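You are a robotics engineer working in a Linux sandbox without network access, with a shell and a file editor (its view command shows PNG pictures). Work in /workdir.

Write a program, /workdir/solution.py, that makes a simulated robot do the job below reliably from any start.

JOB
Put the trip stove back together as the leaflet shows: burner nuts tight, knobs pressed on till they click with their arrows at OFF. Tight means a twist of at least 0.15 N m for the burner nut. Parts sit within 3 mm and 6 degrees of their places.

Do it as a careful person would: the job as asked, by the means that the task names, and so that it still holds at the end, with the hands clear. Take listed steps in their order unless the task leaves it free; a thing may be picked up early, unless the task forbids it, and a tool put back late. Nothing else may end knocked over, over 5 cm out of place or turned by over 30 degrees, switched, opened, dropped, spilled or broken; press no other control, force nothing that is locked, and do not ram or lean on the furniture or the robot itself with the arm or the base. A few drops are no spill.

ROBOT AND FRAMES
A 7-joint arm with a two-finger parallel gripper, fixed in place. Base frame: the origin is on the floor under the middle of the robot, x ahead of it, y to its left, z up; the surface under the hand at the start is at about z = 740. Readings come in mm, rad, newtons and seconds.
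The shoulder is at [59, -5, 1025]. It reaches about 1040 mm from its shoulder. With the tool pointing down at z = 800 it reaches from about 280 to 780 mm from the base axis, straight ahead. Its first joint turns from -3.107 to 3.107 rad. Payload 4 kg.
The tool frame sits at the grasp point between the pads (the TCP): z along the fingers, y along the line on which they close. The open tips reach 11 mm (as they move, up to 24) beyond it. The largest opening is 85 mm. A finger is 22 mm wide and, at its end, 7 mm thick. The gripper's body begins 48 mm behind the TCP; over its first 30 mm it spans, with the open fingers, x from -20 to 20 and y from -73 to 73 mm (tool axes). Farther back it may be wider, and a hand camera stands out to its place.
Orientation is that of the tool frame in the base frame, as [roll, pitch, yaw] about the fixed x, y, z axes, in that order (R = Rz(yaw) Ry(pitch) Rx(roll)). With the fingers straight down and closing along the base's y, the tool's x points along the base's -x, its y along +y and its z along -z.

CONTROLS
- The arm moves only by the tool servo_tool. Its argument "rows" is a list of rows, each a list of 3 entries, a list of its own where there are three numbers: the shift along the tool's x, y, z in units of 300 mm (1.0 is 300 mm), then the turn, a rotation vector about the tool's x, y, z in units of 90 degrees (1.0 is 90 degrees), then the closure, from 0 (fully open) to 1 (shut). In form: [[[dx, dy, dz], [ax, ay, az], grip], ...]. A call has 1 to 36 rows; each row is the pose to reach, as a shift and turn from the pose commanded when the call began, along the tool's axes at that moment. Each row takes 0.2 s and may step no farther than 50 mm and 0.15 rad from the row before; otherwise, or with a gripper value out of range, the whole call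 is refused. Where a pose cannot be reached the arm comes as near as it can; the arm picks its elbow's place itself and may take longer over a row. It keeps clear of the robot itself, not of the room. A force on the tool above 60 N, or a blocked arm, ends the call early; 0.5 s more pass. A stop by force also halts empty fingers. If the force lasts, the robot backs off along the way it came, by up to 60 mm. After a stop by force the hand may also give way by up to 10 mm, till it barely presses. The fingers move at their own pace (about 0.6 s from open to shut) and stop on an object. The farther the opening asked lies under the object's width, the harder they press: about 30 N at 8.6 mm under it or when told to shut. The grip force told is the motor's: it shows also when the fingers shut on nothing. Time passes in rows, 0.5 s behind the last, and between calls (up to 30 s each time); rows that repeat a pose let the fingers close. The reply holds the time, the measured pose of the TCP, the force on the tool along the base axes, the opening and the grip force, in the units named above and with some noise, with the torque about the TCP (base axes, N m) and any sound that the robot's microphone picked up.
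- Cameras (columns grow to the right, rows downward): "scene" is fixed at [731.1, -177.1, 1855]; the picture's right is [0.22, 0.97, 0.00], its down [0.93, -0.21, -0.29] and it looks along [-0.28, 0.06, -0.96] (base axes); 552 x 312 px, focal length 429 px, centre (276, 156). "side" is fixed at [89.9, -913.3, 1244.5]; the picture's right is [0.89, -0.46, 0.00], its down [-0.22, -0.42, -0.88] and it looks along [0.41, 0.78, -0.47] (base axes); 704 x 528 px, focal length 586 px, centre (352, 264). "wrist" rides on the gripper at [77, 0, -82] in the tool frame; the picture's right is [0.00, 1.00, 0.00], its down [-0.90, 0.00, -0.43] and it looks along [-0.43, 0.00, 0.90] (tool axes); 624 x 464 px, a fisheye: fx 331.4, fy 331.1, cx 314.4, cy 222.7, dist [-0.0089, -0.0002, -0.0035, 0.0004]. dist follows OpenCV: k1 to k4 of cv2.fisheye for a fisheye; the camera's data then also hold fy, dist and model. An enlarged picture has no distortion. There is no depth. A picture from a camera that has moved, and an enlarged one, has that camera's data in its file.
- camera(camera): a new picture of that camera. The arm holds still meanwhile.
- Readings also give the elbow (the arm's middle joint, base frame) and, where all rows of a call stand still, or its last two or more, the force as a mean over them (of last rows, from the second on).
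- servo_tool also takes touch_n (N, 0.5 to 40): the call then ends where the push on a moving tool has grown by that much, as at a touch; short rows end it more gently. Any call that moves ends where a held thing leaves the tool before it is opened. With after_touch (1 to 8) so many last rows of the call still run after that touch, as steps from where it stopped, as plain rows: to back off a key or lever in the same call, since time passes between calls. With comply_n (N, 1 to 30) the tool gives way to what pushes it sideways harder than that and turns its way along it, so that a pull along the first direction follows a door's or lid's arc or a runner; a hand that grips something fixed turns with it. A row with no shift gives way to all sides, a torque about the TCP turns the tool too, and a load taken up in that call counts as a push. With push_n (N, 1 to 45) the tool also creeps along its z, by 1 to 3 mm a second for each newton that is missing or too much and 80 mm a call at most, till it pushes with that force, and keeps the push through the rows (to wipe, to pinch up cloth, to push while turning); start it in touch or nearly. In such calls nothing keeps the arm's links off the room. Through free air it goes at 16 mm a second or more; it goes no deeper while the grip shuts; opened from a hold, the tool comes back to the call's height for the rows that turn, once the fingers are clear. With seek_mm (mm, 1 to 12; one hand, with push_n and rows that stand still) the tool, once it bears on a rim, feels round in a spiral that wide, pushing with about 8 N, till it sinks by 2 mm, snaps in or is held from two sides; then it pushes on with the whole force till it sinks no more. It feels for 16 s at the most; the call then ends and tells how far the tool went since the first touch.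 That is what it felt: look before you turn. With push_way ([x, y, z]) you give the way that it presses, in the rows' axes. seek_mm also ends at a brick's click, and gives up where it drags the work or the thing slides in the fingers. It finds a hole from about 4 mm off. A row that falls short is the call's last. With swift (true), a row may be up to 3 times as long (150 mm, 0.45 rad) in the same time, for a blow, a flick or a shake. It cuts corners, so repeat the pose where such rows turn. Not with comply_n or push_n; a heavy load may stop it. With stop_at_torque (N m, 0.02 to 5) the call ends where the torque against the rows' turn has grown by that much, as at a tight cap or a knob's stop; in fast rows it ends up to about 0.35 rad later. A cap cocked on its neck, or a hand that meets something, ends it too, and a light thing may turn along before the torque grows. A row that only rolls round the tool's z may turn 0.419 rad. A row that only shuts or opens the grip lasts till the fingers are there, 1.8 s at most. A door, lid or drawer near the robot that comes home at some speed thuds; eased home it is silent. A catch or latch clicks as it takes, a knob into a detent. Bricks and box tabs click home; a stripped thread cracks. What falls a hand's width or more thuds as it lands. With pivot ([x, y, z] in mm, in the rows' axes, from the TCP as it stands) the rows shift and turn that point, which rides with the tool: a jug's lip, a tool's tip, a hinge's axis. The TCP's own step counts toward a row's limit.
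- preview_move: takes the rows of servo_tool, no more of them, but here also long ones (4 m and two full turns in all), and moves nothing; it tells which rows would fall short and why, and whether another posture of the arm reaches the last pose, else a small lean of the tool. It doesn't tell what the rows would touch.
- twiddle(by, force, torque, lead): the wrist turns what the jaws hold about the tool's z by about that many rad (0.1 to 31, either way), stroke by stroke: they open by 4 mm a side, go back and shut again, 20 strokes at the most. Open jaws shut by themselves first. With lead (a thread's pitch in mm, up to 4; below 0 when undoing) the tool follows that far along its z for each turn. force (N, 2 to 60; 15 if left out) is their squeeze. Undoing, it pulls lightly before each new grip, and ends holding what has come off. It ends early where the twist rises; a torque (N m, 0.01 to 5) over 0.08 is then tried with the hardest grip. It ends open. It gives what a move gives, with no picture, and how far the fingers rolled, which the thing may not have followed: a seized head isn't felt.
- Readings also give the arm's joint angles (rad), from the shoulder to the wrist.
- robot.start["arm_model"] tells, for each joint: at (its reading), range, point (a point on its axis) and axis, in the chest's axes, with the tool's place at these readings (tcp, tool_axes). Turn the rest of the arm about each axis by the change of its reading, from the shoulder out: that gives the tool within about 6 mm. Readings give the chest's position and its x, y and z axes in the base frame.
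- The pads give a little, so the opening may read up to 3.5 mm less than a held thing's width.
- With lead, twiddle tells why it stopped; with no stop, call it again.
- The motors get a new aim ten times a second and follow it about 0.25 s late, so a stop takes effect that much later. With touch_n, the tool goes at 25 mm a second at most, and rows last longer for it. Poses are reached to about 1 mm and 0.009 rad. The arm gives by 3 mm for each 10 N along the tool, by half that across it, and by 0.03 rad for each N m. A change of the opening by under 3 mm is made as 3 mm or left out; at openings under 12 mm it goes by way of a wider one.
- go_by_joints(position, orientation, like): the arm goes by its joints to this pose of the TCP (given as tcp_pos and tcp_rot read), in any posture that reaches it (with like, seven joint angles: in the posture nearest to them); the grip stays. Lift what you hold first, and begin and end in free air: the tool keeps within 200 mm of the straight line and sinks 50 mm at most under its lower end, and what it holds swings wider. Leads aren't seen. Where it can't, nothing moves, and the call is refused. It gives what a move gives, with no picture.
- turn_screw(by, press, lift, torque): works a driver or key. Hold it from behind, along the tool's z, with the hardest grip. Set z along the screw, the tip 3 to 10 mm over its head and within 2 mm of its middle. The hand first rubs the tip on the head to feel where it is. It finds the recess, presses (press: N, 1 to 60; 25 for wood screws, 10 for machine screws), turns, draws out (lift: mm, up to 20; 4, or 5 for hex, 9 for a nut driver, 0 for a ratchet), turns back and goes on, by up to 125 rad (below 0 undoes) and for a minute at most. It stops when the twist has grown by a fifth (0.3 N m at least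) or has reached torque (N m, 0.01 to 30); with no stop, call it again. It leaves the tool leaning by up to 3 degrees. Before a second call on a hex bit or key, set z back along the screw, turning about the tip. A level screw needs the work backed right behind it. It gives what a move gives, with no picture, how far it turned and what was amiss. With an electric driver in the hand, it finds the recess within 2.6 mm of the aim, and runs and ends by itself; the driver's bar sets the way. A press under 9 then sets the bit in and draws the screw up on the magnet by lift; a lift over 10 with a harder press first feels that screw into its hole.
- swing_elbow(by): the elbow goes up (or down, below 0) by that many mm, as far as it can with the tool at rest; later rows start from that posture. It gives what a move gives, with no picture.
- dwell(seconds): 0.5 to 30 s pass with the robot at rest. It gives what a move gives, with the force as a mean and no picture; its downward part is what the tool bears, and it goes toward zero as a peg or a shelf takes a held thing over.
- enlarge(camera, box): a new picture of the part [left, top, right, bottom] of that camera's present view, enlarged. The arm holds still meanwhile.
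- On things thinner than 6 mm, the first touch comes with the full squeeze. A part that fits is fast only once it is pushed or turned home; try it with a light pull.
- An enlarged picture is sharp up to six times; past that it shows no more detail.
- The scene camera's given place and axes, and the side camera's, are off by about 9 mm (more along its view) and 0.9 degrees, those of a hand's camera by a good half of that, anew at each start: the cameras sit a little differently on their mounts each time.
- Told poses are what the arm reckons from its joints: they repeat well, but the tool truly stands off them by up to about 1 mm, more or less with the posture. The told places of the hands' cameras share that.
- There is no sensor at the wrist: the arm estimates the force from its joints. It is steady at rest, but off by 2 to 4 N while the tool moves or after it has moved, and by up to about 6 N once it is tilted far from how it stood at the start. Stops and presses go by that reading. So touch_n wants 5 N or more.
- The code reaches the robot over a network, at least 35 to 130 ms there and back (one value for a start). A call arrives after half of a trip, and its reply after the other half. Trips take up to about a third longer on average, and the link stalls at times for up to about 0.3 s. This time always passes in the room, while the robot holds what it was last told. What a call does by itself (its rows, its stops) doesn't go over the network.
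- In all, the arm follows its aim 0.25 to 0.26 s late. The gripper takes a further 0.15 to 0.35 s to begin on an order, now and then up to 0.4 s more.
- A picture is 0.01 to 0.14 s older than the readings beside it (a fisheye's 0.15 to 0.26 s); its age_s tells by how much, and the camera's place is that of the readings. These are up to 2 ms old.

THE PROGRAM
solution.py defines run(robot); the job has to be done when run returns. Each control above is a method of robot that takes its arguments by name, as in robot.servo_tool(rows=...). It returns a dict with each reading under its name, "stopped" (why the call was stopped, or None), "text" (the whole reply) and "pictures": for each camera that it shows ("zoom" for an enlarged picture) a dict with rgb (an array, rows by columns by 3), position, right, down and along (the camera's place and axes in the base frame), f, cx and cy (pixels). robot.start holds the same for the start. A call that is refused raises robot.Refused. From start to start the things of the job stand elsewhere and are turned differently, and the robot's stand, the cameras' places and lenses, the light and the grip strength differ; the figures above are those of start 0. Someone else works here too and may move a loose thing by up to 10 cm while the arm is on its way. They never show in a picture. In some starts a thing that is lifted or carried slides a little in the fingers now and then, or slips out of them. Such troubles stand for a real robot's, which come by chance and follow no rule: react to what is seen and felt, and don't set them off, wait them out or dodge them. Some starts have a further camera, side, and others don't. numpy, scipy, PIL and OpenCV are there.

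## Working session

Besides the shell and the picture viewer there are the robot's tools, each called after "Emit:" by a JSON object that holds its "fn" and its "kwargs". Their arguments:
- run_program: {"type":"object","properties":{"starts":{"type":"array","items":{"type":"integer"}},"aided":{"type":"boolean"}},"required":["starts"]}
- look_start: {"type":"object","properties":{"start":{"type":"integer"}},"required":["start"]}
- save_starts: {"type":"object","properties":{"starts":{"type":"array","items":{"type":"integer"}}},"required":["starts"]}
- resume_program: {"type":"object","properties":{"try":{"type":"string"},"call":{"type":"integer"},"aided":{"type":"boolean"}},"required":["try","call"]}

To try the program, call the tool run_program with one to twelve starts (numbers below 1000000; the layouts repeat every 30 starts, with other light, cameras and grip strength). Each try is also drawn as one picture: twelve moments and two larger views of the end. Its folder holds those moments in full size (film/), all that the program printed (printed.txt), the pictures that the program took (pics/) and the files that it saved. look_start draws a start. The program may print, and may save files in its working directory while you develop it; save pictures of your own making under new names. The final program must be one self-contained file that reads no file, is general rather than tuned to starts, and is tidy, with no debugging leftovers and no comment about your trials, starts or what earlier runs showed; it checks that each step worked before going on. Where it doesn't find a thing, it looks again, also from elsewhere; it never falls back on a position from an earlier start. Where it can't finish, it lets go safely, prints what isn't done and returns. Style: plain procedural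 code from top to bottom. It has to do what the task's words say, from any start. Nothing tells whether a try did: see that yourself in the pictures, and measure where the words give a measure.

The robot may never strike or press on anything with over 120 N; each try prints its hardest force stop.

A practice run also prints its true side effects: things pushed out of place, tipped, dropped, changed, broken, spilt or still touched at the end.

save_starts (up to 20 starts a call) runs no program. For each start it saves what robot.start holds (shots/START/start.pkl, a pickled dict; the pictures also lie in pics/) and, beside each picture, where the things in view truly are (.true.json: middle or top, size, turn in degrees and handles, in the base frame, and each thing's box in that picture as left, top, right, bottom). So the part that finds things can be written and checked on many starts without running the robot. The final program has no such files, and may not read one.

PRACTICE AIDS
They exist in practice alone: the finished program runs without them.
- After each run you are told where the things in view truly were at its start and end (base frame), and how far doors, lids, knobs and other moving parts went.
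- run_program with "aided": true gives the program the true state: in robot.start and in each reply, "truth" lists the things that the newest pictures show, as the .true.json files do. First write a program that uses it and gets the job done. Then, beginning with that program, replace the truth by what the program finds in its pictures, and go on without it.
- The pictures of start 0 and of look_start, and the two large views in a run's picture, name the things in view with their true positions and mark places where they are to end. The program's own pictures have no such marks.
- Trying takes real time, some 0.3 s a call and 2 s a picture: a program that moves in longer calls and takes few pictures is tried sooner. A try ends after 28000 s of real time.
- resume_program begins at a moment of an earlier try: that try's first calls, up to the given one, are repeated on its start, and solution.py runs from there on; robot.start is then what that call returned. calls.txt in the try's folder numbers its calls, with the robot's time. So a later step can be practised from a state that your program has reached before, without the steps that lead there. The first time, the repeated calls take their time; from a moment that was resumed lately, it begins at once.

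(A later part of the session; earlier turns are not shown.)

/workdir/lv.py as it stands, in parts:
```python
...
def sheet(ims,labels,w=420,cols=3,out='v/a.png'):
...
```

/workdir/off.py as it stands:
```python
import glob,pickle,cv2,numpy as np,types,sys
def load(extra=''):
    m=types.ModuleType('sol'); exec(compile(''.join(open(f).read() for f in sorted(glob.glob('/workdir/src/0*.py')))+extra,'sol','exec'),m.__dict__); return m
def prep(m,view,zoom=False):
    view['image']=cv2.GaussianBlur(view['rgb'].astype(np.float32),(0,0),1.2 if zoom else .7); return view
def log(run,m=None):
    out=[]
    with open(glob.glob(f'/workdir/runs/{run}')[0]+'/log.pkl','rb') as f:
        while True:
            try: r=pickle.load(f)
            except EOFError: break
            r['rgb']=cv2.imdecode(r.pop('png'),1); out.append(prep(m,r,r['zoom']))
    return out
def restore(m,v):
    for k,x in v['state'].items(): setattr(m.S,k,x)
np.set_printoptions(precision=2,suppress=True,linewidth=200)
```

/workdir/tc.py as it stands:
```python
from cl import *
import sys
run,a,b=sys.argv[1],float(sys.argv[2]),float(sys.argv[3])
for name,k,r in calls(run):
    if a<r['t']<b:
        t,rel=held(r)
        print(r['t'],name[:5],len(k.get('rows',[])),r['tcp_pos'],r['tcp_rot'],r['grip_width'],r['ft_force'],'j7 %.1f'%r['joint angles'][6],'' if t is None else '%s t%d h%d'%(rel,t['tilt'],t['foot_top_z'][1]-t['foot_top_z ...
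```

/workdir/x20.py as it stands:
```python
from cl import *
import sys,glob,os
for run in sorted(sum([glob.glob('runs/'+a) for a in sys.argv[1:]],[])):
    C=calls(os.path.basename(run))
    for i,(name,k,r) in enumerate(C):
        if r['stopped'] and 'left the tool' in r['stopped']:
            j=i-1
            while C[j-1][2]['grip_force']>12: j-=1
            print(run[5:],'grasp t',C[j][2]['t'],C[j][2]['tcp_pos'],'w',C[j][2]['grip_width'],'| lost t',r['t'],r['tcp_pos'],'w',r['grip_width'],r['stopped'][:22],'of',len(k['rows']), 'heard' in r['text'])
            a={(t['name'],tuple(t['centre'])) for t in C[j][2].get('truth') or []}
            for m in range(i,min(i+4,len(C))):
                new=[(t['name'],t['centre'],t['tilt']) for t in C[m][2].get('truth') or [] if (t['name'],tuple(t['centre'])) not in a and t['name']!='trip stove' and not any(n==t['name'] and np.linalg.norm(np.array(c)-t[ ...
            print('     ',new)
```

Emit:
{"fn": "run_program", "kwargs": {"starts": [1,4,6,7,13,31,34,37,43,19,22,25], "aided": true}}

```text
start 1: the program ran to its end; ended at 346 s after 225 calls; force stops 0; side effects: none; picture: runs/020_start1/film.png
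truly, at the start (base frame, mm): trip stove middle [502.0, -15.0, 792.0], turned -93.0 degrees; drip pan middle [327.0, 287.0, 748.0], turned -95.0 degrees; brass flame ring middle [311.0, 435.0, 744.0], turned 24.0 degrees; copper simmer ring middle [492.0, 436.0, 744.0], turned 48.0 degrees; copper simmer ring middle [386.0, 434.0, 744.0], turned 91.0 degrees; black burner plate middle [287.0, -155.0, 744.0], turned -139.0 degrees; brass flame ring middle [683.0, 276.0, 744.0], turned 133.0 degrees; black burner plate middle [280.0, -23.0, 744.0], turned 61.0 degrees; drip pan middle [468.0, 319.0, 748.0], turned -87.0 degrees; iron grate bar middle [360.0, -282.0, 779.0], turned -90.0 degrees; iron grate bar middle [360.0, -324.0, 779.0], turned -90.0 degrees; green windscreen middle [521.0, -350.0, 802.0], turned -90.0 degrees; green windscreen middle [475.0, -350.0, 802.0], turned -90.0 degrees; iron grate bar middle [360.0, -366.0, 779.0], turned -90.0 degrees; iron grate bar middle [360.0, -408.0, 779.0], turned -90.0 degrees; green windscreen middle [601.0, -350.0, 802.0], turned -90.0 degrees
truly, at the end (base frame, mm): trip stove middle [502.0, -15.0, 792.0], turned -93.0 degrees; drip pan middle [327.0, 287.0, 748.0], turned -95.0 degrees; brass flame ring middle [311.0, 435.0, 744.0], turned 24.0 degrees; copper simmer ring middle [492.0, 436.0, 744.0], turned 48.0 degrees; copper simmer ring middle [386.0, 434.0, 744.0], turned 91.0 degrees; black burner plate middle [287.0, -155.0, 744.0], turned -139.0 degrees; brass flame ring middle [683.0, 276.0, 744.0], turned 133.0 degrees; black burner plate middle [280.0, -23.0, 744.0], turned 61.0 degrees; drip pan middle [468.0, 319.0, 748.0], turned -87.0 degrees; iron grate bar middle [525.0, 132.0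, 826.0], turned -94.0 degrees; iron grate bar middle [520.0, 43.0, 826.0], turned -93.0 degrees; green windscreen middle [620.0, 85.0, 849.0], turned -94.0 degrees; green windscreen middle [524.0, 193.0, 849.0], turned -3.0 degrees; iron grate bar middle [514.0, -57.0, 826.0], turned -94.0 degrees; iron grate bar middle [509.0, -147.0, 826.0], turned -94.0 degrees; green windscreen middle [501.0, -205.0, 849.0], turned -3.0 degrees

start 4: the program ran to its end; ended at 378 s after 241 calls; force stops 0; side effects: none; picture: runs/020_start4/film.png
truly, at the start (base frame, mm): trip stove middle [483.0, -152.0, 792.0], turned -92.0 degrees; drip pan middle [261.0, 205.0, 748.0], turned -2.0 degrees; brass flame ring middle [629.0, 249.0, 744.0], turned -131.0 degrees; copper simmer ring middle [239.0, 388.0, 744.0], turned -77.0 degrees; copper simmer ring middle [597.0, 158.0, 744.0], turned -17.0 degrees; black burner plate middle [289.0, -114.0, 744.0], turned -161.0 degrees; brass flame ring middle [332.0, 349.0, 744.0], turned 4.0 degrees; black burner plate middle [248.0, -339.0, 744.0], turned 62.0 degrees; drip pan middle [403.0, 169.0, 748.0], turned -111.0 degrees; iron grate bar middle [310.0, -432.0, 779.0], turned -90.0 degrees; iron grate bar middle [310.0, -474.0, 779.0], turned -90.0 degrees; green windscreen middle [471.0, -500.0, 802.0], turned -90.0 degrees; green windscreen middle [425.0, -500.0, 802.0], turned -90.0 degrees; iron grate bar middle [310.0, -516.0, 779.0], turned -90.0 degrees; iron grate bar middle [310.0, -558.0, 779.0], turned -90.0 degrees; green windscreen middle [551.0, -500.0, 802.0], turned -90.0 degrees
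truly, at the end (base frame, mm): trip stove middle [483.0, -152.0, 792.0], turned -92.0 degrees; drip pan middle [261.0, 205.0, 748.0], turned -2.0 degrees; brass flame ring middle [629.0, 249.0, 744.0], turned -131.0 degrees; copper simmer ring middle [239.0, 388.0, 744.0], turned -77.0 degrees; copper simmer ring middle [597.0, 158.0, 744.0], turned -17.0 degrees; black burner plate middle [289.0, -114.0, 744.0], turned -161.0 degrees; brass flame ring middle [332.0, 349.0, 744.0], turned 4.0 degrees; black burner plate middle [248.0, -339.0, 744.0], turned 62.0 degrees; drip pan middle [403.0, 169.0, 748.0], turned -111.0 degrees; iron grate bar middle [502.0, -5.0, 826.0], turned -92.0 degrees; iron grate bar middle [465.0, -145.0, 800.0], turned -91.0 degrees; green windscreen middle [597.0, -49.0, 849.0], turned -92.0 degrees; green windscreen middle [499.0, 56.0, 849.0], turned -2.0 degrees; iron grate bar middle [499.0, -95.0, 826.0], turned -92.0 degrees; iron grate bar middle [496.0, -194.0, 826.0], turned -92.0 degrees; green windscreen middle [487.0, -343.0, 849.0], turned -2.0 degrees
Not done: no loose grate bar was found

start 6: the program ran to its end; ended at 332 s after 210 calls; force stops 0; side effects: none; picture: runs/020_start6/film.png
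truly, at the start (base frame, mm): trip stove middle [527.0, -65.0, 792.0], turned -91.0 degrees; drip pan middle [330.0, 260.0, 748.0], turned -103.0 degrees; brass flame ring middle [627.0, 424.0, 744.0], turned -106.0 degrees; copper simmer ring middle [476.0, 365.0, 744.0], turned 101.0 degrees; copper simmer ring middle [633.0, 223.0, 744.0], turned -172.0 degrees; black burner plate middle [341.0, -48.0, 744.0], turned -81.0 degrees; brass flame ring middle [348.0, 376.0, 744.0], turned 106.0 degrees; black burner plate middle [317.0, -215.0, 744.0], turned 72.0 degrees; drip pan middle [473.0, 249.0, 748.0], turned -90.0 degrees; iron grate bar middle [360.0, -332.0, 779.0], turned -90.0 degrees; iron grate bar middle [360.0, -374.0, 779.0], turned -90.0 degrees; green windscreen middle [521.0, -400.0, 802.0], turned -90.0 degrees; green windscreen middle [475.0, -400.0, 802.0], turned -90.0 degrees; iron grate bar middle [360.0, -416.0, 779.0], turned -90.0 degrees; iron grate bar middle [360.0, -458.0, 779.0], turned -90.0 degrees; green windscreen middle [601.0, -400.0, 802.0], turned -90.0 degrees
truly, at the end (base frame, mm): trip stove middle [527.0, -65.0, 792.0], turned -91.0 degrees; drip pan middle [330.0, 260.0, 748.0], turned -103.0 degrees; brass flame ring middle [627.0, 424.0, 744.0], turned -106.0 degrees; copper simmer ring middle [476.0, 365.0, 744.0], turned 101.0 degrees; copper simmer ring middle [633.0, 223.0, 744.0], turned -172.0 degrees; black burner plate middle [341.0, -48.0, 744.0], turned -81.0 degrees; brass flame ring middle [348.0, 376.0, 744.0], turned 106.0 degrees; black burner plate middle [317.0, -215.0, 744.0], turned 72.0 degrees; drip pan middle [473.0, 249.0, 748.0], turned -90.0 degrees; iron grate bar middle [544.0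, 82.0, 826.0], turned -91.0 degrees; iron grate bar middle [542.0, -8.0, 826.0], turned -91.0 degrees; green windscreen middle [643.0, 38.0, 849.0], turned -91.0 degrees; green windscreen middle [541.0, 140.0, 849.0], turned -1.0 degrees; iron grate bar middle [541.0, -108.0, 826.0], turned -91.0 degrees; iron grate bar middle [515.0, -65.0, 800.0], turned -95.0 degrees; green windscreen middle [534.0, -255.0, 849.0], turned -1.0 degrees
Not done: no loose grate bar was found

start 7: the program ran to its end; ended at 307 s after 198 calls; force stops 0; side effects: none; picture: runs/020_start7/film.png
truly, at the start (base frame, mm): trip stove middle [492.0, -18.0, 792.0], turned -89.0 degrees; drip pan middle [356.0, 280.0, 748.0], turned -83.0 degrees; brass flame ring middle [384.0, 543.0, 744.0], turned 87.0 degrees; copper simmer ring middle [325.0, 439.0, 744.0], turned -138.0 degrees; copper simmer ring middle [503.0, 451.0, 744.0], turned 74.0 degrees; black burner plate middle [297.0, -12.0, 744.0], turned -32.0 degrees; brass flame ring middle [628.0, 472.0, 744.0], turned -58.0 degrees; black burner plate middle [309.0, -167.0, 744.0], turned 74.0 degrees; drip pan middle [485.0, 337.0, 748.0], turned -1.0 degrees; iron grate bar middle [360.0, -282.0, 779.0], turned -90.0 degrees; iron grate bar middle [360.0, -324.0, 779.0], turned -90.0 degrees; green windscreen middle [521.0, -350.0, 802.0], turned -90.0 degrees; green windscreen middle [475.0, -350.0, 802.0], turned -90.0 degrees; iron grate bar middle [360.0, -366.0, 779.0], turned -90.0 degrees; iron grate bar middle [360.0, -408.0, 779.0], turned -90.0 degrees; green windscreen middle [601.0, -350.0, 802.0], turned -90.0 degrees
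truly, at the end (base frame, mm): trip stove middle [492.0, -18.0, 792.0], turned -89.0 degrees; drip pan middle [356.0, 280.0, 748.0], turned -83.0 degrees; brass flame ring middle [384.0, 543.0, 744.0], turned 87.0 degrees; copper simmer ring middle [325.0, 439.0, 744.0], turned -138.0 degrees; copper simmer ring middle [503.0, 451.0, 744.0], turned 74.0 degrees; black burner plate middle [297.0, -12.0, 744.0], turned -32.0 degrees; brass flame ring middle [628.0, 472.0, 744.0], turned -58.0 degrees; black burner plate middle [309.0, -167.0, 744.0], turned 74.0 degrees; drip pan middle [485.0, 337.0, 748.0], turned -1.0 degrees; iron grate bar middle [505.0, 130.0, 826.0], turned -89.0 degrees; iron grate bar middle [506.0, 40.0, 826.0], turned -89.0 degrees; green windscreen middle [604.0, 90.0, 849.0], turned -89.0 degrees; green windscreen middle [500.0, 189.0, 849.0], turned -179.0 degrees; iron grate bar middle [508.0, -60.0, 826.0], turned -89.0 degrees; iron grate bar middle [509.0, -150.0, 826.0], turned -89.0 degrees; green windscreen middle [507.0, -211.0, 849.0], turned -179.0 degrees

start 13: the program ran to its end; ended at 389 s after 245 calls; force stops 0; side effects: none; picture: runs/020_start13/film.png
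truly, at the start (base frame, mm): trip stove middle [436.0, 32.0, 792.0], turned -92.0 degrees; drip pan middle [248.0, 363.0, 748.0], turned 45.0 degrees; brass flame ring middle [241.0, 489.0, 744.0], turned -161.0 degrees; copper simmer ring middle [468.0, 504.0, 744.0], turned -174.0 degrees; copper simmer ring middle [601.0, 473.0, 744.0], turned -67.0 degrees; black burner plate middle [239.0, 44.0, 744.0], turned -106.0 degrees; brass flame ring middle [339.0, 597.0, 744.0], turned -134.0 degrees; black burner plate middle [245.0, -85.0, 744.0], turned -36.0 degrees; drip pan middle [434.0, 401.0, 748.0], turned 178.0 degrees; iron grate bar middle [310.0, -232.0, 779.0], turned -90.0 degrees; iron grate bar middle [310.0, -274.0, 779.0], turned -90.0 degrees; green windscreen middle [471.0, -300.0, 802.0], turned -90.0 degrees; green windscreen middle [425.0, -300.0, 802.0], turned -90.0 degrees; iron grate bar middle [310.0, -316.0, 779.0], turned -90.0 degrees; iron grate bar middle [310.0, -358.0, 779.0], turned -90.0 degrees; green windscreen middle [551.0, -300.0, 802.0], turned -90.0 degrees
truly, at the end (base frame, mm): trip stove middle [436.0, 32.0, 792.0], turned -92.0 degrees; drip pan middle [248.0, 363.0, 748.0], turned 45.0 degrees; brass flame ring middle [241.0, 489.0, 744.0], turned -161.0 degrees; copper simmer ring middle [468.0, 504.0, 744.0], turned -174.0 degrees; copper simmer ring middle [601.0, 473.0, 744.0], turned -67.0 degrees; black burner plate middle [239.0, 44.0, 744.0], turned -106.0 degrees; brass flame ring middle [339.0, 597.0, 744.0], turned -134.0 degrees; black burner plate middle [245.0, -85.0, 744.0], turned -36.0 degrees; drip pan middle [434.0, 401.0, 748.0], turned 178.0 degrees; iron grate bar middle [456.0,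 179.0, 826.0], turned -92.0 degrees; iron grate bar middle [453.0, 89.0, 826.0], turned -92.0 degrees; green windscreen middle [555.0, 133.0, 849.0], turned -92.0 degrees; green windscreen middle [454.0, 239.0, 849.0], turned -2.0 degrees; iron grate bar middle [449.0, -11.0, 826.0], turned -92.0 degrees; iron grate bar middle [446.0, -101.0, 826.0], turned -92.0 degrees; green windscreen middle [439.0, -162.0, 849.0], turned -2.0 degrees

start 31: the program ran to its end; ended at 316 s after 193 calls; force stops 0; side effects: none; picture: runs/020_start31/film.png
truly, at the start (base frame, mm): trip stove middle [502.0, -15.0, 792.0], turned -93.0 degrees; drip pan middle [327.0, 287.0, 748.0], turned -95.0 degrees; brass flame ring middle [311.0, 435.0, 744.0], turned 24.0 degrees; copper simmer ring middle [492.0, 436.0, 744.0], turned 48.0 degrees; copper simmer ring middle [386.0, 434.0, 744.0], turned 91.0 degrees; black burner plate middle [287.0, -155.0, 744.0], turned -139.0 degrees; brass flame ring middle [683.0, 276.0, 744.0], turned 133.0 degrees; black burner plate middle [280.0, -23.0, 744.0], turned 61.0 degrees; drip pan middle [468.0, 319.0, 748.0], turned -87.0 degrees; iron grate bar middle [360.0, -282.0, 779.0], turned -90.0 degrees; iron grate bar middle [360.0, -324.0, 779.0], turned -90.0 degrees; green windscreen middle [521.0, -350.0, 802.0], turned -90.0 degrees; green windscreen middle [475.0, -350.0, 802.0], turned -90.0 degrees; iron grate bar middle [360.0, -366.0, 779.0], turned -90.0 degrees; iron grate bar middle [360.0, -408.0, 779.0], turned -90.0 degrees; green windscreen middle [601.0, -350.0, 802.0], turned -90.0 degrees
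truly, at the end (base frame, mm): trip stove middle [502.0, -15.0, 792.0], turned -93.0 degrees; drip pan middle [327.0, 287.0, 748.0], turned -95.0 degrees; brass flame ring middle [311.0, 435.0, 744.0], turned 24.0 degrees; copper simmer ring middle [492.0, 436.0, 744.0], turned 48.0 degrees; copper simmer ring middle [386.0, 434.0, 744.0], turned 91.0 degrees; black burner plate middle [287.0, -155.0, 744.0], turned -139.0 degrees; brass flame ring middle [683.0, 276.0, 744.0], turned 133.0 degrees; black burner plate middle [280.0, -23.0, 744.0], turned 61.0 degrees; drip pan middle [468.0, 319.0, 748.0], turned -87.0 degrees; iron grate bar middle [525.0, 132.0, 826.0], turned -93.0 degrees; iron grate bar middle [520.0, 42.0, 826.0], turned -93.0 degrees; green windscreen middle [619.0, 85.0, 849.0], turned -93.0 degrees; green windscreen middle [524.0, 193.0, 849.0], turned -3.0 degrees; iron grate bar middle [514.0, -57.0, 826.0], turned -93.0 degrees; iron grate bar middle [509.0, -147.0, 826.0], turned -93.0 degrees; green windscreen middle [501.0, -205.0, 849.0], turned -3.0 degrees

start 34: the program ran to its end; ended at 294 s after 178 calls; force stops 0; side effects: none; picture: runs/020_start34/film.png
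truly, at the start (base frame, mm): trip stove middle [483.0, -152.0, 792.0], turned -92.0 degrees; drip pan middle [261.0, 204.0, 748.0], turned -2.0 degrees; brass flame ring middle [629.0, 249.0, 744.0], turned -131.0 degrees; copper simmer ring middle [239.0, 388.0, 744.0], turned -77.0 degrees; copper simmer ring middle [597.0, 158.0, 744.0], turned -17.0 degrees; black burner plate middle [289.0, -114.0, 744.0], turned -161.0 degrees; brass flame ring middle [332.0, 349.0, 744.0], turned 4.0 degrees; black burner plate middle [248.0, -339.0, 744.0], turned 62.0 degrees; drip pan middle [403.0, 169.0, 748.0], turned -111.0 degrees; iron grate bar middle [310.0, -432.0, 779.0], turned -90.0 degrees; iron grate bar middle [310.0, -474.0, 779.0], turned -90.0 degrees; green windscreen middle [471.0, -500.0, 802.0], turned -90.0 degrees; green windscreen middle [425.0, -500.0, 802.0], turned -90.0 degrees; iron grate bar middle [310.0, -516.0, 779.0], turned -90.0 degrees; iron grate bar middle [310.0, -558.0, 779.0], turned -90.0 degrees; green windscreen middle [551.0, -500.0, 802.0], turned -90.0 degrees
truly, at the end (base frame, mm): trip stove middle [483.0, -152.0, 792.0], turned -92.0 degrees; drip pan middle [261.0, 204.0, 748.0], turned -2.0 degrees; brass flame ring middle [629.0, 249.0, 744.0], turned -131.0 degrees; copper simmer ring middle [239.0, 388.0, 744.0], turned -77.0 degrees; copper simmer ring middle [597.0, 158.0, 744.0], turned -17.0 degrees; black burner plate middle [289.0, -114.0, 744.0], turned -161.0 degrees; brass flame ring middle [332.0, 349.0, 744.0], turned 4.0 degrees; black burner plate middle [248.0, -339.0, 744.0], turned 62.0 degrees; drip pan middle [403.0, 169.0, 748.0], turned -111.0 degrees; iron grate bar middle [502.0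, -5.0, 826.0], turned -92.0 degrees; iron grate bar middle [499.0, -95.0, 826.0], turned -92.0 degrees; green windscreen middle [598.0, -50.0, 849.0], turned -92.0 degrees; green windscreen middle [499.0, 53.0, 849.0], turned -2.0 degrees; iron grate bar middle [496.0, -195.0, 826.0], turned -92.0 degrees; iron grate bar middle [493.0, -285.0, 826.0], turned -92.0 degrees; green windscreen middle [488.0, -345.0, 849.0], turned -2.0 degrees

start 37: the program ran to its end; ended at 323 s after 202 calls; force stops 0; side effects: none; picture: runs/020_start37/film.png
truly, at the start (base frame, mm): trip stove middle [492.0, -18.0, 792.0], turned -89.0 degrees; drip pan middle [356.0, 280.0, 748.0], turned -83.0 degrees; brass flame ring middle [384.0, 543.0, 744.0], turned 87.0 degrees; copper simmer ring middle [325.0, 439.0, 744.0], turned -138.0 degrees; copper simmer ring middle [503.0, 451.0, 744.0], turned 74.0 degrees; black burner plate middle [297.0, -12.0, 744.0], turned -32.0 degrees; brass flame ring middle [628.0, 472.0, 744.0], turned -58.0 degrees; black burner plate middle [309.0, -167.0, 744.0], turned 74.0 degrees; drip pan middle [485.0, 337.0, 748.0], turned -1.0 degrees; iron grate bar middle [360.0, -282.0, 779.0], turned -90.0 degrees; iron grate bar middle [360.0, -324.0, 779.0], turned -90.0 degrees; green windscreen middle [521.0, -350.0, 802.0], turned -90.0 degrees; green windscreen middle [475.0, -350.0, 802.0], turned -90.0 degrees; iron grate bar middle [360.0, -366.0, 779.0], turned -90.0 degrees; iron grate bar middle [360.0, -408.0, 779.0], turned -90.0 degrees; green windscreen middle [601.0, -350.0, 802.0], turned -90.0 degrees
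truly, at the end (base frame, mm): trip stove middle [492.0, -18.0, 792.0], turned -89.0 degrees; drip pan middle [356.0, 280.0, 748.0], turned -83.0 degrees; brass flame ring middle [384.0, 543.0, 744.0], turned 87.0 degrees; copper simmer ring middle [325.0, 439.0, 744.0], turned -138.0 degrees; copper simmer ring middle [503.0, 451.0, 744.0], turned 74.0 degrees; black burner plate middle [297.0, -12.0, 744.0], turned -32.0 degrees; brass flame ring middle [628.0, 472.0, 744.0], turned -58.0 degrees; black burner plate middle [309.0, -167.0, 744.0], turned 74.0 degrees; drip pan middle [485.0, 337.0, 748.0], turned -1.0 degrees; iron grate bar middle [505.0, 130.0, 826.0], turned -89.0 degrees; iron grate bar middle [506.0, 40.0, 826.0], turned -89.0 degrees; green windscreen middle [603.0, 89.0, 849.0], turned -89.0 degrees; green windscreen middle [500.0, 191.0, 849.0], turned -179.0 degrees; iron grate bar middle [508.0, -60.0, 826.0], turned -89.0 degrees; iron grate bar middle [509.0, -150.0, 826.0], turned -89.0 degrees; green windscreen middle [507.0, -207.0, 849.0], turned -179.0 degrees

start 43: the program ran to its end; ended at 339 s after 212 calls; force stops 0; side effects: none; picture: runs/020_start43/film.png
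truly, at the start (base frame, mm): trip stove middle [436.0, 32.0, 792.0], turned -92.0 degrees; drip pan middle [248.0, 363.0, 748.0], turned 45.0 degrees; brass flame ring middle [241.0, 489.0, 744.0], turned -161.0 degrees; copper simmer ring middle [468.0, 504.0, 744.0], turned -174.0 degrees; copper simmer ring middle [601.0, 473.0, 744.0], turned -67.0 degrees; black burner plate middle [239.0, 44.0, 744.0], turned -106.0 degrees; brass flame ring middle [339.0, 597.0, 744.0], turned -134.0 degrees; black burner plate middle [245.0, -85.0, 744.0], turned -36.0 degrees; drip pan middle [434.0, 401.0, 748.0], turned 178.0 degrees; iron grate bar middle [310.0, -232.0, 779.0], turned -90.0 degrees; iron grate bar middle [310.0, -274.0, 779.0], turned -90.0 degrees; green windscreen middle [471.0, -300.0, 802.0], turned -90.0 degrees; green windscreen middle [425.0, -300.0, 802.0], turned -90.0 degrees; iron grate bar middle [310.0, -316.0, 779.0], turned -90.0 degrees; iron grate bar middle [310.0, -358.0, 779.0], turned -90.0 degrees; green windscreen middle [551.0, -300.0, 802.0], turned -90.0 degrees
truly, at the end (base frame, mm): trip stove middle [436.0, 32.0, 792.0], turned -92.0 degrees; drip pan middle [248.0, 363.0, 748.0], turned 45.0 degrees; brass flame ring middle [241.0, 489.0, 744.0], turned -161.0 degrees; copper simmer ring middle [468.0, 504.0, 744.0], turned -174.0 degrees; copper simmer ring middle [601.0, 473.0, 744.0], turned -67.0 degrees; black burner plate middle [239.0, 44.0, 744.0], turned -106.0 degrees; brass flame ring middle [339.0, 597.0, 744.0], turned -134.0 degrees; black burner plate middle [245.0, -85.0, 744.0], turned -36.0 degrees; drip pan middle [434.0, 401.0, 748.0], turned 178.0 degrees; iron grate bar middle [456.0,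 179.0, 826.0], turned -92.0 degrees; iron grate bar middle [453.0, 89.0, 826.0], turned -92.0 degrees; green windscreen middle [552.0, 133.0, 849.0], turned -92.0 degrees; green windscreen middle [454.0, 237.0, 849.0], turned -2.0 degrees; iron grate bar middle [449.0, -11.0, 826.0], turned -92.0 degrees; iron grate bar middle [446.0, -101.0, 826.0], turned -92.0 degrees; green windscreen middle [439.0, -161.0, 849.0], turned -2.0 degrees

start 19: the program ran to its end; ended at 348 s after 217 calls; force stops 0; side effects: none; picture: runs/020_start19/film.png
truly, at the start (base frame, mm): trip stove middle [506.0, -4.0, 792.0], turned -85.0 degrees; drip pan middle [314.0, 341.0, 748.0], turned -87.0 degrees; brass flame ring middle [345.0, 509.0, 744.0], turned -46.0 degrees; copper simmer ring middle [552.0, 438.0, 744.0], turned -18.0 degrees; copper simmer ring middle [555.0, 510.0, 744.0], turned 88.0 degrees; black burner plate middle [313.0, 76.0, 744.0], turned -87.0 degrees; brass flame ring middle [665.0, 461.0, 744.0], turned 129.0 degrees; black burner plate middle [298.0, -63.0, 744.0], turned -62.0 degrees; drip pan middle [459.0, 312.0, 748.0], turned 4.0 degrees; iron grate bar middle [360.0, -282.0, 779.0], turned -90.0 degrees; iron grate bar middle [360.0, -324.0, 779.0], turned -90.0 degrees; green windscreen middle [521.0, -350.0, 802.0], turned -90.0 degrees; green windscreen middle [475.0, -350.0, 802.0], turned -90.0 degrees; iron grate bar middle [360.0, -366.0, 779.0], turned -90.0 degrees; iron grate bar middle [360.0, -408.0, 779.0], turned -90.0 degrees; green windscreen middle [601.0, -350.0, 802.0], turned -90.0 degrees
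truly, at the end (base frame, mm): trip stove middle [506.0, -4.0, 792.0], turned -85.0 degrees; drip pan middle [314.0, 341.0, 748.0], turned -87.0 degrees; brass flame ring middle [345.0, 509.0, 744.0], turned -46.0 degrees; copper simmer ring middle [552.0, 438.0, 744.0], turned -18.0 degrees; copper simmer ring middle [555.0, 510.0, 744.0], turned 88.0 degrees; black burner plate middle [313.0, 76.0, 744.0], turned -87.0 degrees; brass flame ring middle [665.0, 461.0, 744.0], turned 129.0 degrees; black burner plate middle [298.0, -63.0, 744.0], turned -62.0 degrees; drip pan middle [459.0, 312.0, 748.0], turned 4.0 degrees; iron grate bar middle [507.0, 145.0, 826.0], turned -84.0 degrees; iron grate bar middle [515.0, 55.0, 826.0], turned -85.0 degrees; green windscreen middle [606.0, 113.0, 849.0], turned -85.0 degrees; green windscreen middle [497.0, 205.0, 849.0], turned -175.0 degrees; iron grate bar middle [525.0, -45.0, 826.0], turned -85.0 degrees; iron grate bar middle [533.0, -134.0, 826.0], turned -85.0 degrees; green windscreen middle [534.0, -196.0, 849.0], turned -175.0 degrees

start 22: the program ran to its end; ended at 294 s after 186 calls; force stops 0; side effects: none; picture: runs/020_start22/film.png
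truly, at the start (base frame, mm): trip stove middle [469.0, 309.0, 792.0], turned -43.0 degrees; drip pan middle [102.0, 399.0, 748.0], turned 129.0 degrees; brass flame ring middle [14.0, 487.0, 744.0], turned -54.0 degrees; copper simmer ring middle [281.0, 714.0, 744.0], turned -4.0 degrees; copper simmer ring middle [145.0, 641.0, 744.0], turned 143.0 degrees; black burner plate middle [309.0, 208.0, 744.0], turned -37.0 degrees; brass flame ring middle [-26.0, 576.0, 744.0], turned 136.0 degrees; black burner plate middle [425.0, 61.0, 744.0], turned -149.0 degrees; drip pan middle [196.0, 529.0, 748.0], turned -61.0 degrees; iron grate bar middle [560.0, 20.0, 779.0], turned -45.0 degrees; iron grate bar middle [590.0, -10.0, 779.0], turned -45.0 degrees; green windscreen middle [722.0, 86.0, 802.0], turned -45.0 degrees; green windscreen middle [689.0, 53.0, 802.0], turned -45.0 degrees; iron grate bar middle [619.0, -39.0, 779.0], turned -45.0 degrees; iron grate bar middle [649.0, -69.0, 779.0], turned -45.0 degrees; green windscreen middle [778.0, 142.0, 802.0], turned -45.0 degrees
truly, at the end (base frame, mm): trip stove middle [469.0, 309.0, 792.0], turned -43.0 degrees; drip pan middle [102.0, 399.0, 748.0], turned 129.0 degrees; brass flame ring middle [14.0, 487.0, 744.0], turned -54.0 degrees; copper simmer ring middle [281.0, 714.0, 744.0], turned -4.0 degrees; copper simmer ring middle [145.0, 641.0, 744.0], turned 143.0 degrees; black burner plate middle [309.0, 208.0, 744.0], turned -37.0 degrees; brass flame ring middle [-26.0, 576.0, 744.0], turned 136.0 degrees; black burner plate middle [425.0, 61.0, 744.0], turned -149.0 degrees; drip pan middle [196.0, 529.0, 748.0], turned -61.0 degrees; iron grate bar middle [371.0, 421.0, 826.0], turned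 -43.0 degrees; iron grate bar middle [437.0, 360.0, 826.0], turned -43.0 degrees; green windscreen middle [469.0, 464.0, 849.0], turned -43.0 degrees; green windscreen middle [322.0, 460.0, 849.0], turned -133.0 degrees; iron grate bar middle [510.0, 292.0, 826.0], turned -43.0 degrees; iron grate bar middle [576.0, 230.0, 826.0], turned -43.0 degrees; green windscreen middle [615.0, 188.0, 849.0], turned -133.0 degrees

start 25: the program ran to its end; ended at 304 s after 184 calls; force stops 0; side effects: none; picture: runs/020_start25/film.png
truly, at the start (base frame, mm): trip stove middle [522.0, -71.0, 792.0], turned -91.0 degrees; drip pan middle [400.0, 256.0, 748.0], turned 67.0 degrees; brass flame ring middle [343.0, 454.0, 744.0], turned 61.0 degrees; copper simmer ring middle [625.0, 254.0, 744.0], turned -88.0 degrees; copper simmer ring middle [525.0, 452.0, 744.0], turned 176.0 degrees; black burner plate middle [321.0, -215.0, 744.0], turned -52.0 degrees; brass flame ring middle [283.0, 336.0, 744.0], turned -80.0 degrees; black burner plate middle [293.0, -106.0, 744.0], turned 168.0 degrees; drip pan middle [662.0, 407.0, 748.0], turned 75.0 degrees; iron grate bar middle [360.0, -332.0, 779.0], turned -90.0 degrees; iron grate bar middle [360.0, -374.0, 779.0], turned -90.0 degrees; green windscreen middle [521.0, -400.0, 802.0], turned -90.0 degrees; green windscreen middle [475.0, -400.0, 802.0], turned -90.0 degrees; iron grate bar middle [360.0, -416.0, 779.0], turned -90.0 degrees; iron grate bar middle [360.0, -458.0, 779.0], turned -90.0 degrees; green windscreen middle [601.0, -400.0, 802.0], turned -90.0 degrees
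truly, at the end (base frame, mm): trip stove middle [522.0, -71.0, 792.0], turned -91.0 degrees; drip pan middle [400.0, 256.0, 748.0], turned 67.0 degrees; brass flame ring middle [343.0, 454.0, 744.0], turned 61.0 degrees; copper simmer ring middle [625.0, 254.0, 744.0], turned -88.0 degrees; copper simmer ring middle [525.0, 452.0, 744.0], turned 176.0 degrees; black burner plate middle [321.0, -215.0, 744.0], turned -52.0 degrees; brass flame ring middle [283.0, 336.0, 744.0], turned -80.0 degrees; black burner plate middle [293.0, -106.0, 744.0], turned 168.0 degrees; drip pan middle [662.0, 407.0, 748.0], turned 75.0 degrees; iron grate bar middle [540.0, 77.0, 826.0], turned -91.0 degrees; iron grate bar middle [538.0, -13.0, 826.0], turned -91.0 degrees; green windscreen middle [638.0, 32.0, 849.0], turned -91.0 degrees; green windscreen middle [537.0, 136.0, 849.0], turned -1.0 degrees; iron grate bar middle [536.0, -113.0, 826.0], turned -91.0 degrees; iron grate bar middle [534.0, -203.0, 826.0], turned -91.0 degrees; green windscreen middle [529.0, -265.0, 849.0], turned -1.0 degrees
```

```bash
cd /workdir; for s in 1 4 6 7 13 31 34 37 43 19 22 25; do echo == $s; grep -E "LOST|STUCK|NOT SEATED|ASTRAY|MOVED|seek|stood|unsure|HEARD" runs/020_start$s/say.txt | cut -c1-130; done; python3 x20.py '020*' | cut -c1-220
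```

```text
== 1
[  78.4] stood gap 7.9 [ 1.32  0.   64.41] [ 1.33  0.   64.42] 9.6
== 4
[ 110.7] stood gap 8.3 [ 0.07  0.   64.24] [ 0.74  0.   64.64] 9.6
[ 111.9] unsure grate bar 0.0 34.5
[ 112.9] unsure grate bar 0.0 33.9
[ 113.9] LOST grate bar None
[ 113.9] unsure grate bar 0.0 34.3
[ 166.4] stood gap 17.4 [ 0.58  0.   65.54] [ 0.89  0.   64.54] 9.6
[ 194.9] unsure grate bar 0.0 34.1
[ 195.5] unsure grate bar 0.0 34.5
[ 196.4] unsure grate bar 0.0 34.0
[ 197.4] LOST grate bar None
[ 197.4] unsure grate bar 0.0 34.6
== 6
[ 171.2] stood gap 10.8 [ 0.9   0.   64.39] [ 1.09  0.   64.7 ] 9.6
[ 172.7] unsure grate bar 0.0 32.4
[ 173.7] unsure grate bar 0.0 32.2
[ 174.6] LOST grate bar None
[ 174.6] unsure grate bar 0.0 32.1
== 7
== 13
[  84.2] stood gap 8.9 [ 2.45  0.   64.54] [ 1.11  0.   64.53] 9.7
[ 184.6] unsure grate bar 0.0 21.0
[ 185.6] unsure grate bar 0.0 20.7
[ 186.6] unsure grate bar 0.0 20.9
[ 187.7] LOST grate bar None
[ 187.7] unsure grate bar 0.0 20.7
[ 296.7] stood gap 30.3 [ 0.12  0.   84.16] [ 0.54  0.   84.64] 2.8
== 31
== 34
== 37
[ 155.8] stood gap 8.7 [ 0.96  0.   64.06] [ 1.54  0.   64.56] 9.6
== 43
[ 248.7] stood gap 7.6 [-0.96  0.   84.28] [-0.37  0.   84.84] 2.7
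== 19
[ 117.9] stood gap 9.2 [ 1.77  0.   64.93] [ 1.78  0.   65.14] 9.6
== 22
== 25
020_start13 grasp t 183.0 [309.5, -357.9, 813.1] w 9.9 | lost t 184.6 [309.9, -357.9, 840.9] w 0.0 stopped in row 3: the  of 3 False
      [('iron grate bar', [310.0, -355.0, 780.0], 8)]
020_start4 grasp t 109.7 [466.6, -144.2, 859.5] w 9.6 | lost t 111.9 [466.7, -144.4, 911.5] w 0.0 stopped in row 4: the  of 11 False
      [('iron grate bar', [465.0, -145.0, 800.0], 90)]
020_start4 grasp t 193.4 [309.7, -557.2, 812.2] w 10.1 | lost t 194.9 [309.7, -557.3, 840.7] w 0.0 stopped in row 3: the  of 3 False
      [('iron grate bar', [310.0, -555.0, 780.0], 8)]
020_start4 grasp t 193.4 [309.7, -557.2, 812.2] w 10.1 | lost t 195.5 [309.7, -557.3, 840.7] w 0.0 stopped in row 1: the  of 2 False
      [('iron grate bar', [310.0, -555.0, 780.0], 8)]
020_start6 grasp t 170.2 [512.8, -57.0, 859.5] w 9.6 | lost t 172.7 [512.6, -57.7, 955.9] w 0.0 stopped in row 4: the  of 15 False
      [('iron grate bar', [515.0, -65.0, 800.0], 90)]
```

```bash
cd /workdir && python3 tc.py 020_start13 270 300 | cut -c1-200; python3 cl.py 020_start13 020_start4 020_start6 020_start43 020_start1 020_start7 020_start19 020_start37| cut -c1-200
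```

```text
270.3 servo 29 [472.8, -300.1, 897.0] [3.14, -0.002, 1.564] 20.0 [0.4, -1.1, 0.1] j7 2.0  
272.2 servo 1 [471.6, -300.3, 887.4] [3.138, 0.0, 1.571] 12.7 [0.1, -0.1, -0.9] j7 2.0  
273.1 servo 1 [473.2, -300.0, 887.4] [3.138, 0.0, 1.571] 12.7 [-0.5, 0.0, -1.0] j7 2.0  
275.1 servo 7 [473.1, -301.0, 858.7] [3.138, 0.0, 1.571] 12.7 [1.3, -0.4, 0.1] j7 2.0 [ 1.  -2.3 56.7] t2 h108 
275.9 servo 1 [468.2, -300.7, 859.1] [3.138, 0.0, 1.572] 12.7 [1.3, -0.3, -1.3] j7 2.0 [ 0.7 -0.4 57.1] t0 h108 
278.0 servo 7 [467.7, -300.4, 832.2] [3.138, 0.0, 1.571] 12.7 [0.1, -0.2, 0.5] j7 2.0 [ 0.4 -0.8 30.2] t2 h108 
279.2 servo 1 [467.9, -300.5, 832.0] [3.137, 0.0, 1.571] 2.8 [0.6, -0.2, 0.6] j7 2.0 [ 0.5 -0.  30. ] t0 h108 
280.5 servo 3 [467.8, -300.8, 860.6] [3.138, -0.002, 1.571] 5.6 [2.0, 0.3, -3.4] j7 2.0 [-0.3  1.1 41.6] t1 h108 
287.0 servo 29 [421.4, 40.0, 939.9] [3.14, 0.0, -0.037] 5.6 [0.5, -0.4, -0.1] j7 -0.2 [-0.4 -0.1 54.9] t2 h113 
290.2 servo 17 [422.7, 40.1, 904.3] [3.14, -0.01, -0.037] 5.6 [-0.3, -0.6, -0.3] j7 -0.3 [-0.2  0.  55.3] t0 h108 row 13: the force on the tool changed b
291.0 servo 1 [422.0, 40.2, 904.3] [3.138, -0.005, -0.037] 5.6 [1.1, -0.3, 0.8] j7 -0.3 [-0.3  0.  55.3] t0 h108 
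292.4 servo 1 [422.1, 40.4, 903.4] [3.138, -0.005, -0.037] 9.9 [0.6, -0.1, 0.0] j7 -0.3 [-0.3  1.2 54.4] t1 h108 
294.4 servo 7 [422.1, 39.6, 879.2] [3.138, -0.003, -0.037] 9.9 [0.8, 0.3, 0.6] j7 -0.3 [-0.1  1.5 30.2] t2 h108 
295.7 servo 1 [422.1, 39.6, 879.4] [3.138, -0.003, -0.037] 2.8 [0.4, 0.2, 0.9] j7 -0.3 [-0.2 -0.5 30.4] t0 h108 
296.7 servo 2 [422.1, 39.6, 879.5] [3.136, -0.003, -0.037] 2.8 [0.0, -0.2, 0.2] j7 -0.3 [-0.2 -0.6 30.5] t0 h108 
== 020_start13
54 te bar w9.9: 54:[ 2  0 33] t0 h63 71:[ 1  0 36] t0 h63
83 te bar w9.7: 83:[ 1  0 32] t0 h63
115 te bar w9.7: 115:[ 0  0 33] t0 h63
150 te bar w9.9: 150:[ 0  0 33] t0 h63
183 te bar w9.9: 183:[ 1  0 33] t0 h63 185:[ 1 -3 61] t8 h63
211 te bar w10.4: 211:[-1  1 33] t4 h63
240 screen w3.2: 240:[-1 -1 31] t1 h108
279 screen w2.8: 279:[ 0  0 30] t0 h108
287 screen w5.6: 287:[ 0  0 55] t2 h113 290:[ 0  0 55] t0 h108
296 screen w2.8: 296:[ 0 -1 30] t0 h108 303:[ 0  0 31] t0 h110 312:[ 0 -1 31] t0 h108
363 screen w3.2: 363:[-1 -1 30] t1 h108
== 020_start4
52 te bar w10.1: 52:[ 1  0 33] t0 h63
84 te bar w9.6: 84:[ 1  0 32] t0 h63 92:[ 1  0 35] t0 h64
110 te bar w9.6: 110:[ 1  0 33] t0 h63
138 te bar w10.1: 138:[ 0  1 34] t0 h63 146:[ 1  0 37] t0 h63
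165 te bar w9.6: 165:[ 1  0 24] t0 h63
193 te bar w10.1: 193:[ 0  1 32] t0 h63 195:[ 0 -2 61] t8 h63
220 te bar w10.1: 220:[ 0  1 33] t3 h63
252 screen w3.1: 252:[ 0 -1 31] t1 h108
293 screen w3.1: 293:[-1  1 31] t0 h108
357 screen w3.1: 357:[ 1 -1 31] t1 h108
== 020_start6
51 te bar w9.6: 51:[ 0  1 33] t0 h63
82 te bar w9.6: 82:[ 1  0 32] t0 h63
112 te bar w9.6: 112:[ 0  0 32] t0 h63
143 te bar w9.6: 143:[ 0  1 32] t0 h63 150:[ 0  0 39] t0 h64
170 te bar w9.6: 170:[ 0  0 32] t0 h63
200 screen w3.2: 200:[ 0  0 31] t1 h108
240 screen w2.8: 240:[ 0  0 30] t1 h108
307 screen w3.2: 307:[ 1  1 31] t1 h108
== 020_start43
51 te bar w9.6: 51:[-1  0 33] t1 h63
81 te bar w9.6: 81:[ 0  0 32] t0 h63
112 te bar w9.6: 112:[ 0  1 32] t1 h63
138 te bar w9.6: 138:[-1  0 31] t0 h63
170 screen w3.3: 170:[ 0  1 30] t1 h108
213 screen w2.7: 213:[-1 -1 30] t1 h108 214:[ 0 -1 32] t0 h108 227:[-1  1 32] t1 h110 232:[-1  1 32] t0 h108
248 screen w2.7: 248:[ 0  1 30] t0 h108 255:[-2  1 30] t1 h108
316 screen w2.7: 316:[ 1  1 30] t1 h108 324:[-1  2 31] t1 h108
== 020_start1
51 te bar w9.6: 51:[ 0  0 32] t0 h63 59:[ 1  0 35] t0 h64
77 te bar w9.6: 77:[ 0  0 32] t0 h63
110 te bar w9.6: 110:[-1  1 31] t0 h63
143 te bar w9.6: 143:[ 1  1 32] t0 h63
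173 te bar w9.6: 173:[ 0  0 32] t0 h63
204 screen w3.3: 204:[ 1 -1 29] t1 h108
245 screen w3.0: 245:[-1  0 30] t1 h108 254:[ 0  0 30] t1 h110 263:[ 0  0 30] t1 h108
322 screen w3.3: 322:[ 1  1 30] t1 h108
== 020_start7
52 te bar w9.5: 52:[ 1  0 33] t0 h63
83 te bar w9.5: 83:[ 0  0 32] t0 h63
116 te bar w9.5: 116:[ 0  0 33] t0 h63
144 te bar w9.5: 144:[ 0  0 33] t0 h63
175 screen w3.1: 175:[ 1  1 31] t1 h108 185:[ 0  0 33] t1 h109
214 screen w2.8: 214:[ 0  0 31] t0 h108 215:[ 0  0 33] t0 h109 223:[ 0  0 33] t1 h111 231:[-1  0 32] t0 h108
284 screen w2.8: 284:[ 1  0 31] t1 h108
== 020_start19
54 te bar w9.6: 54:[ 1  0 34] t0 h63
88 te bar w9.6: 88:[ 2 -1 34] t0 h63 96:[ 1 -1 39] t0 h63
117 te bar w9.6: 117:[ 1 -1 34] t0 h63
145 te bar w9.9: 145:[ 1 -1 33] t0 h63
175 te bar w9.9: 175:[ 2  0 33] t1 h63
203 screen w3.2: 203:[ 1  1 31] t1 h108 215:[-1 -1 31] t1 h109
250 screen w2.9: 250:[ 0  0 31] t0 h108
325 screen w3.2: 325:[-1  0 31] t1 h108
== 020_start37
50 te bar w10.0: 50:[ 2  0 34] t0 h63
79 te bar w10.0: 79:[ 1  0 33] t0 h63
105 te bar w10.0: 105:[ 0  0 33] t0 h63
130 te bar w10.0: 130:[ 1  0 33] t0 h63 137:[ 1  0 37] t0 h64
155 te bar w9.6: 155:[ 1  0 33] t0 h63
184 screen w3.3: 184:[ 1  0 32] t1 h108
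228 screen w3.0: 228:[ 0  0 31] t1 h108
299 screen w3.3: 299:[ 1  0 32] t2 h109
```

```bash
cd /workdir && sed -n 24,36p runs/019_start7/say.txt | cut -c1-150; sed -n 40,48p runs/019_start10/say.txt | cut -c1-150; python3 - <<'E'
import off,lv
A=[v for v in off.log('019_start7') if 164<v['t']<185]
B=[v for v in off.log('020_start4') if v['tag']=='look_round']
C=[v for v in off.log('020_start6') if v['tag']=='look_round']
D=[v for v in off.log('019_start10') if 215<v['t']<224]
V=A+B+C+D
lv.sheet([v['rgb'] for v in V],['%s %.0f'%(v['tag'],v['t']) for v in V])
E
```

```text
[ 158.0] there brass ring [-0.29  0.08 -0.89] 0.94
[ 159.6] grasp brass ring short 0.5  lean -0.08 open 69.5
[ 161.5] shut 54.0 36.9 [0.8, 0.7, -1.2]
[ 164.2] LOST brass ring stopped in row 10: the held thing left the tool; the commanded pose is now the measured one
[ 198.3] there brass ring [ 0.2  -0.37  0.25] 0.99
[ 199.9] grasp brass ring short 0.5  lean -0.00 open 69.5
[ 201.6] shut 52.9 36.4 [-0.4, -0.6, 0.4]
[ 206.0] in hand brass ring [ 0.26 -0.58  0.  ] 0.94 [ 0.23 -0.56 -0.08] -0.4 0.93 
[ 207.2] settled [ 0.15  0.08 45.7 ] [ 0.11  0.06 -0.12]
[ 210.4] insert brass ring (0, 0) gap -0.2 [ 0.37 -0.16] [-1.2, 0.3, 6.5] 52.9 
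[ 214.0] there brass ring [ 0.53 -0.56  0.2 ] 0.95
[ 220.9] there copper ring [-0.13 -0.1   0.3 ] 0.95
[ 222.4] grasp copper ring short 0.6  lean -0.00 open 57.2
[ 208.1] shut 40.8 27.7 [-0.4, -1.5, 1.2]
[ 211.9] in hand copper ring [-0.02  0.    0.  ] 0.98 [0.14 0.02 0.26] -0.2 0.97 
[ 215.9] settled [-0.54 -0.04 37.7 ] [ 0.23 -0.12 -0.08]
[ 219.1] insert copper ring (0, 0) gap -0.3 [-0.3   0.48] [1.4, 0.5, 0.9] 40.8 stopped in row 11: t
[ 222.3] there copper ring [1.46 0.95 4.74] 0.71
[ 222.3] NOT SEATED copper ring
[ 229.9] there burner plate [0.8  0.5  0.21] 0.93
[ 231.4] grasp burner plate short -0.2  lean -0.00 open 73.4
[ 233.0] shut 56.5 27.9 [-1.0, -1.4, 0.6]
```

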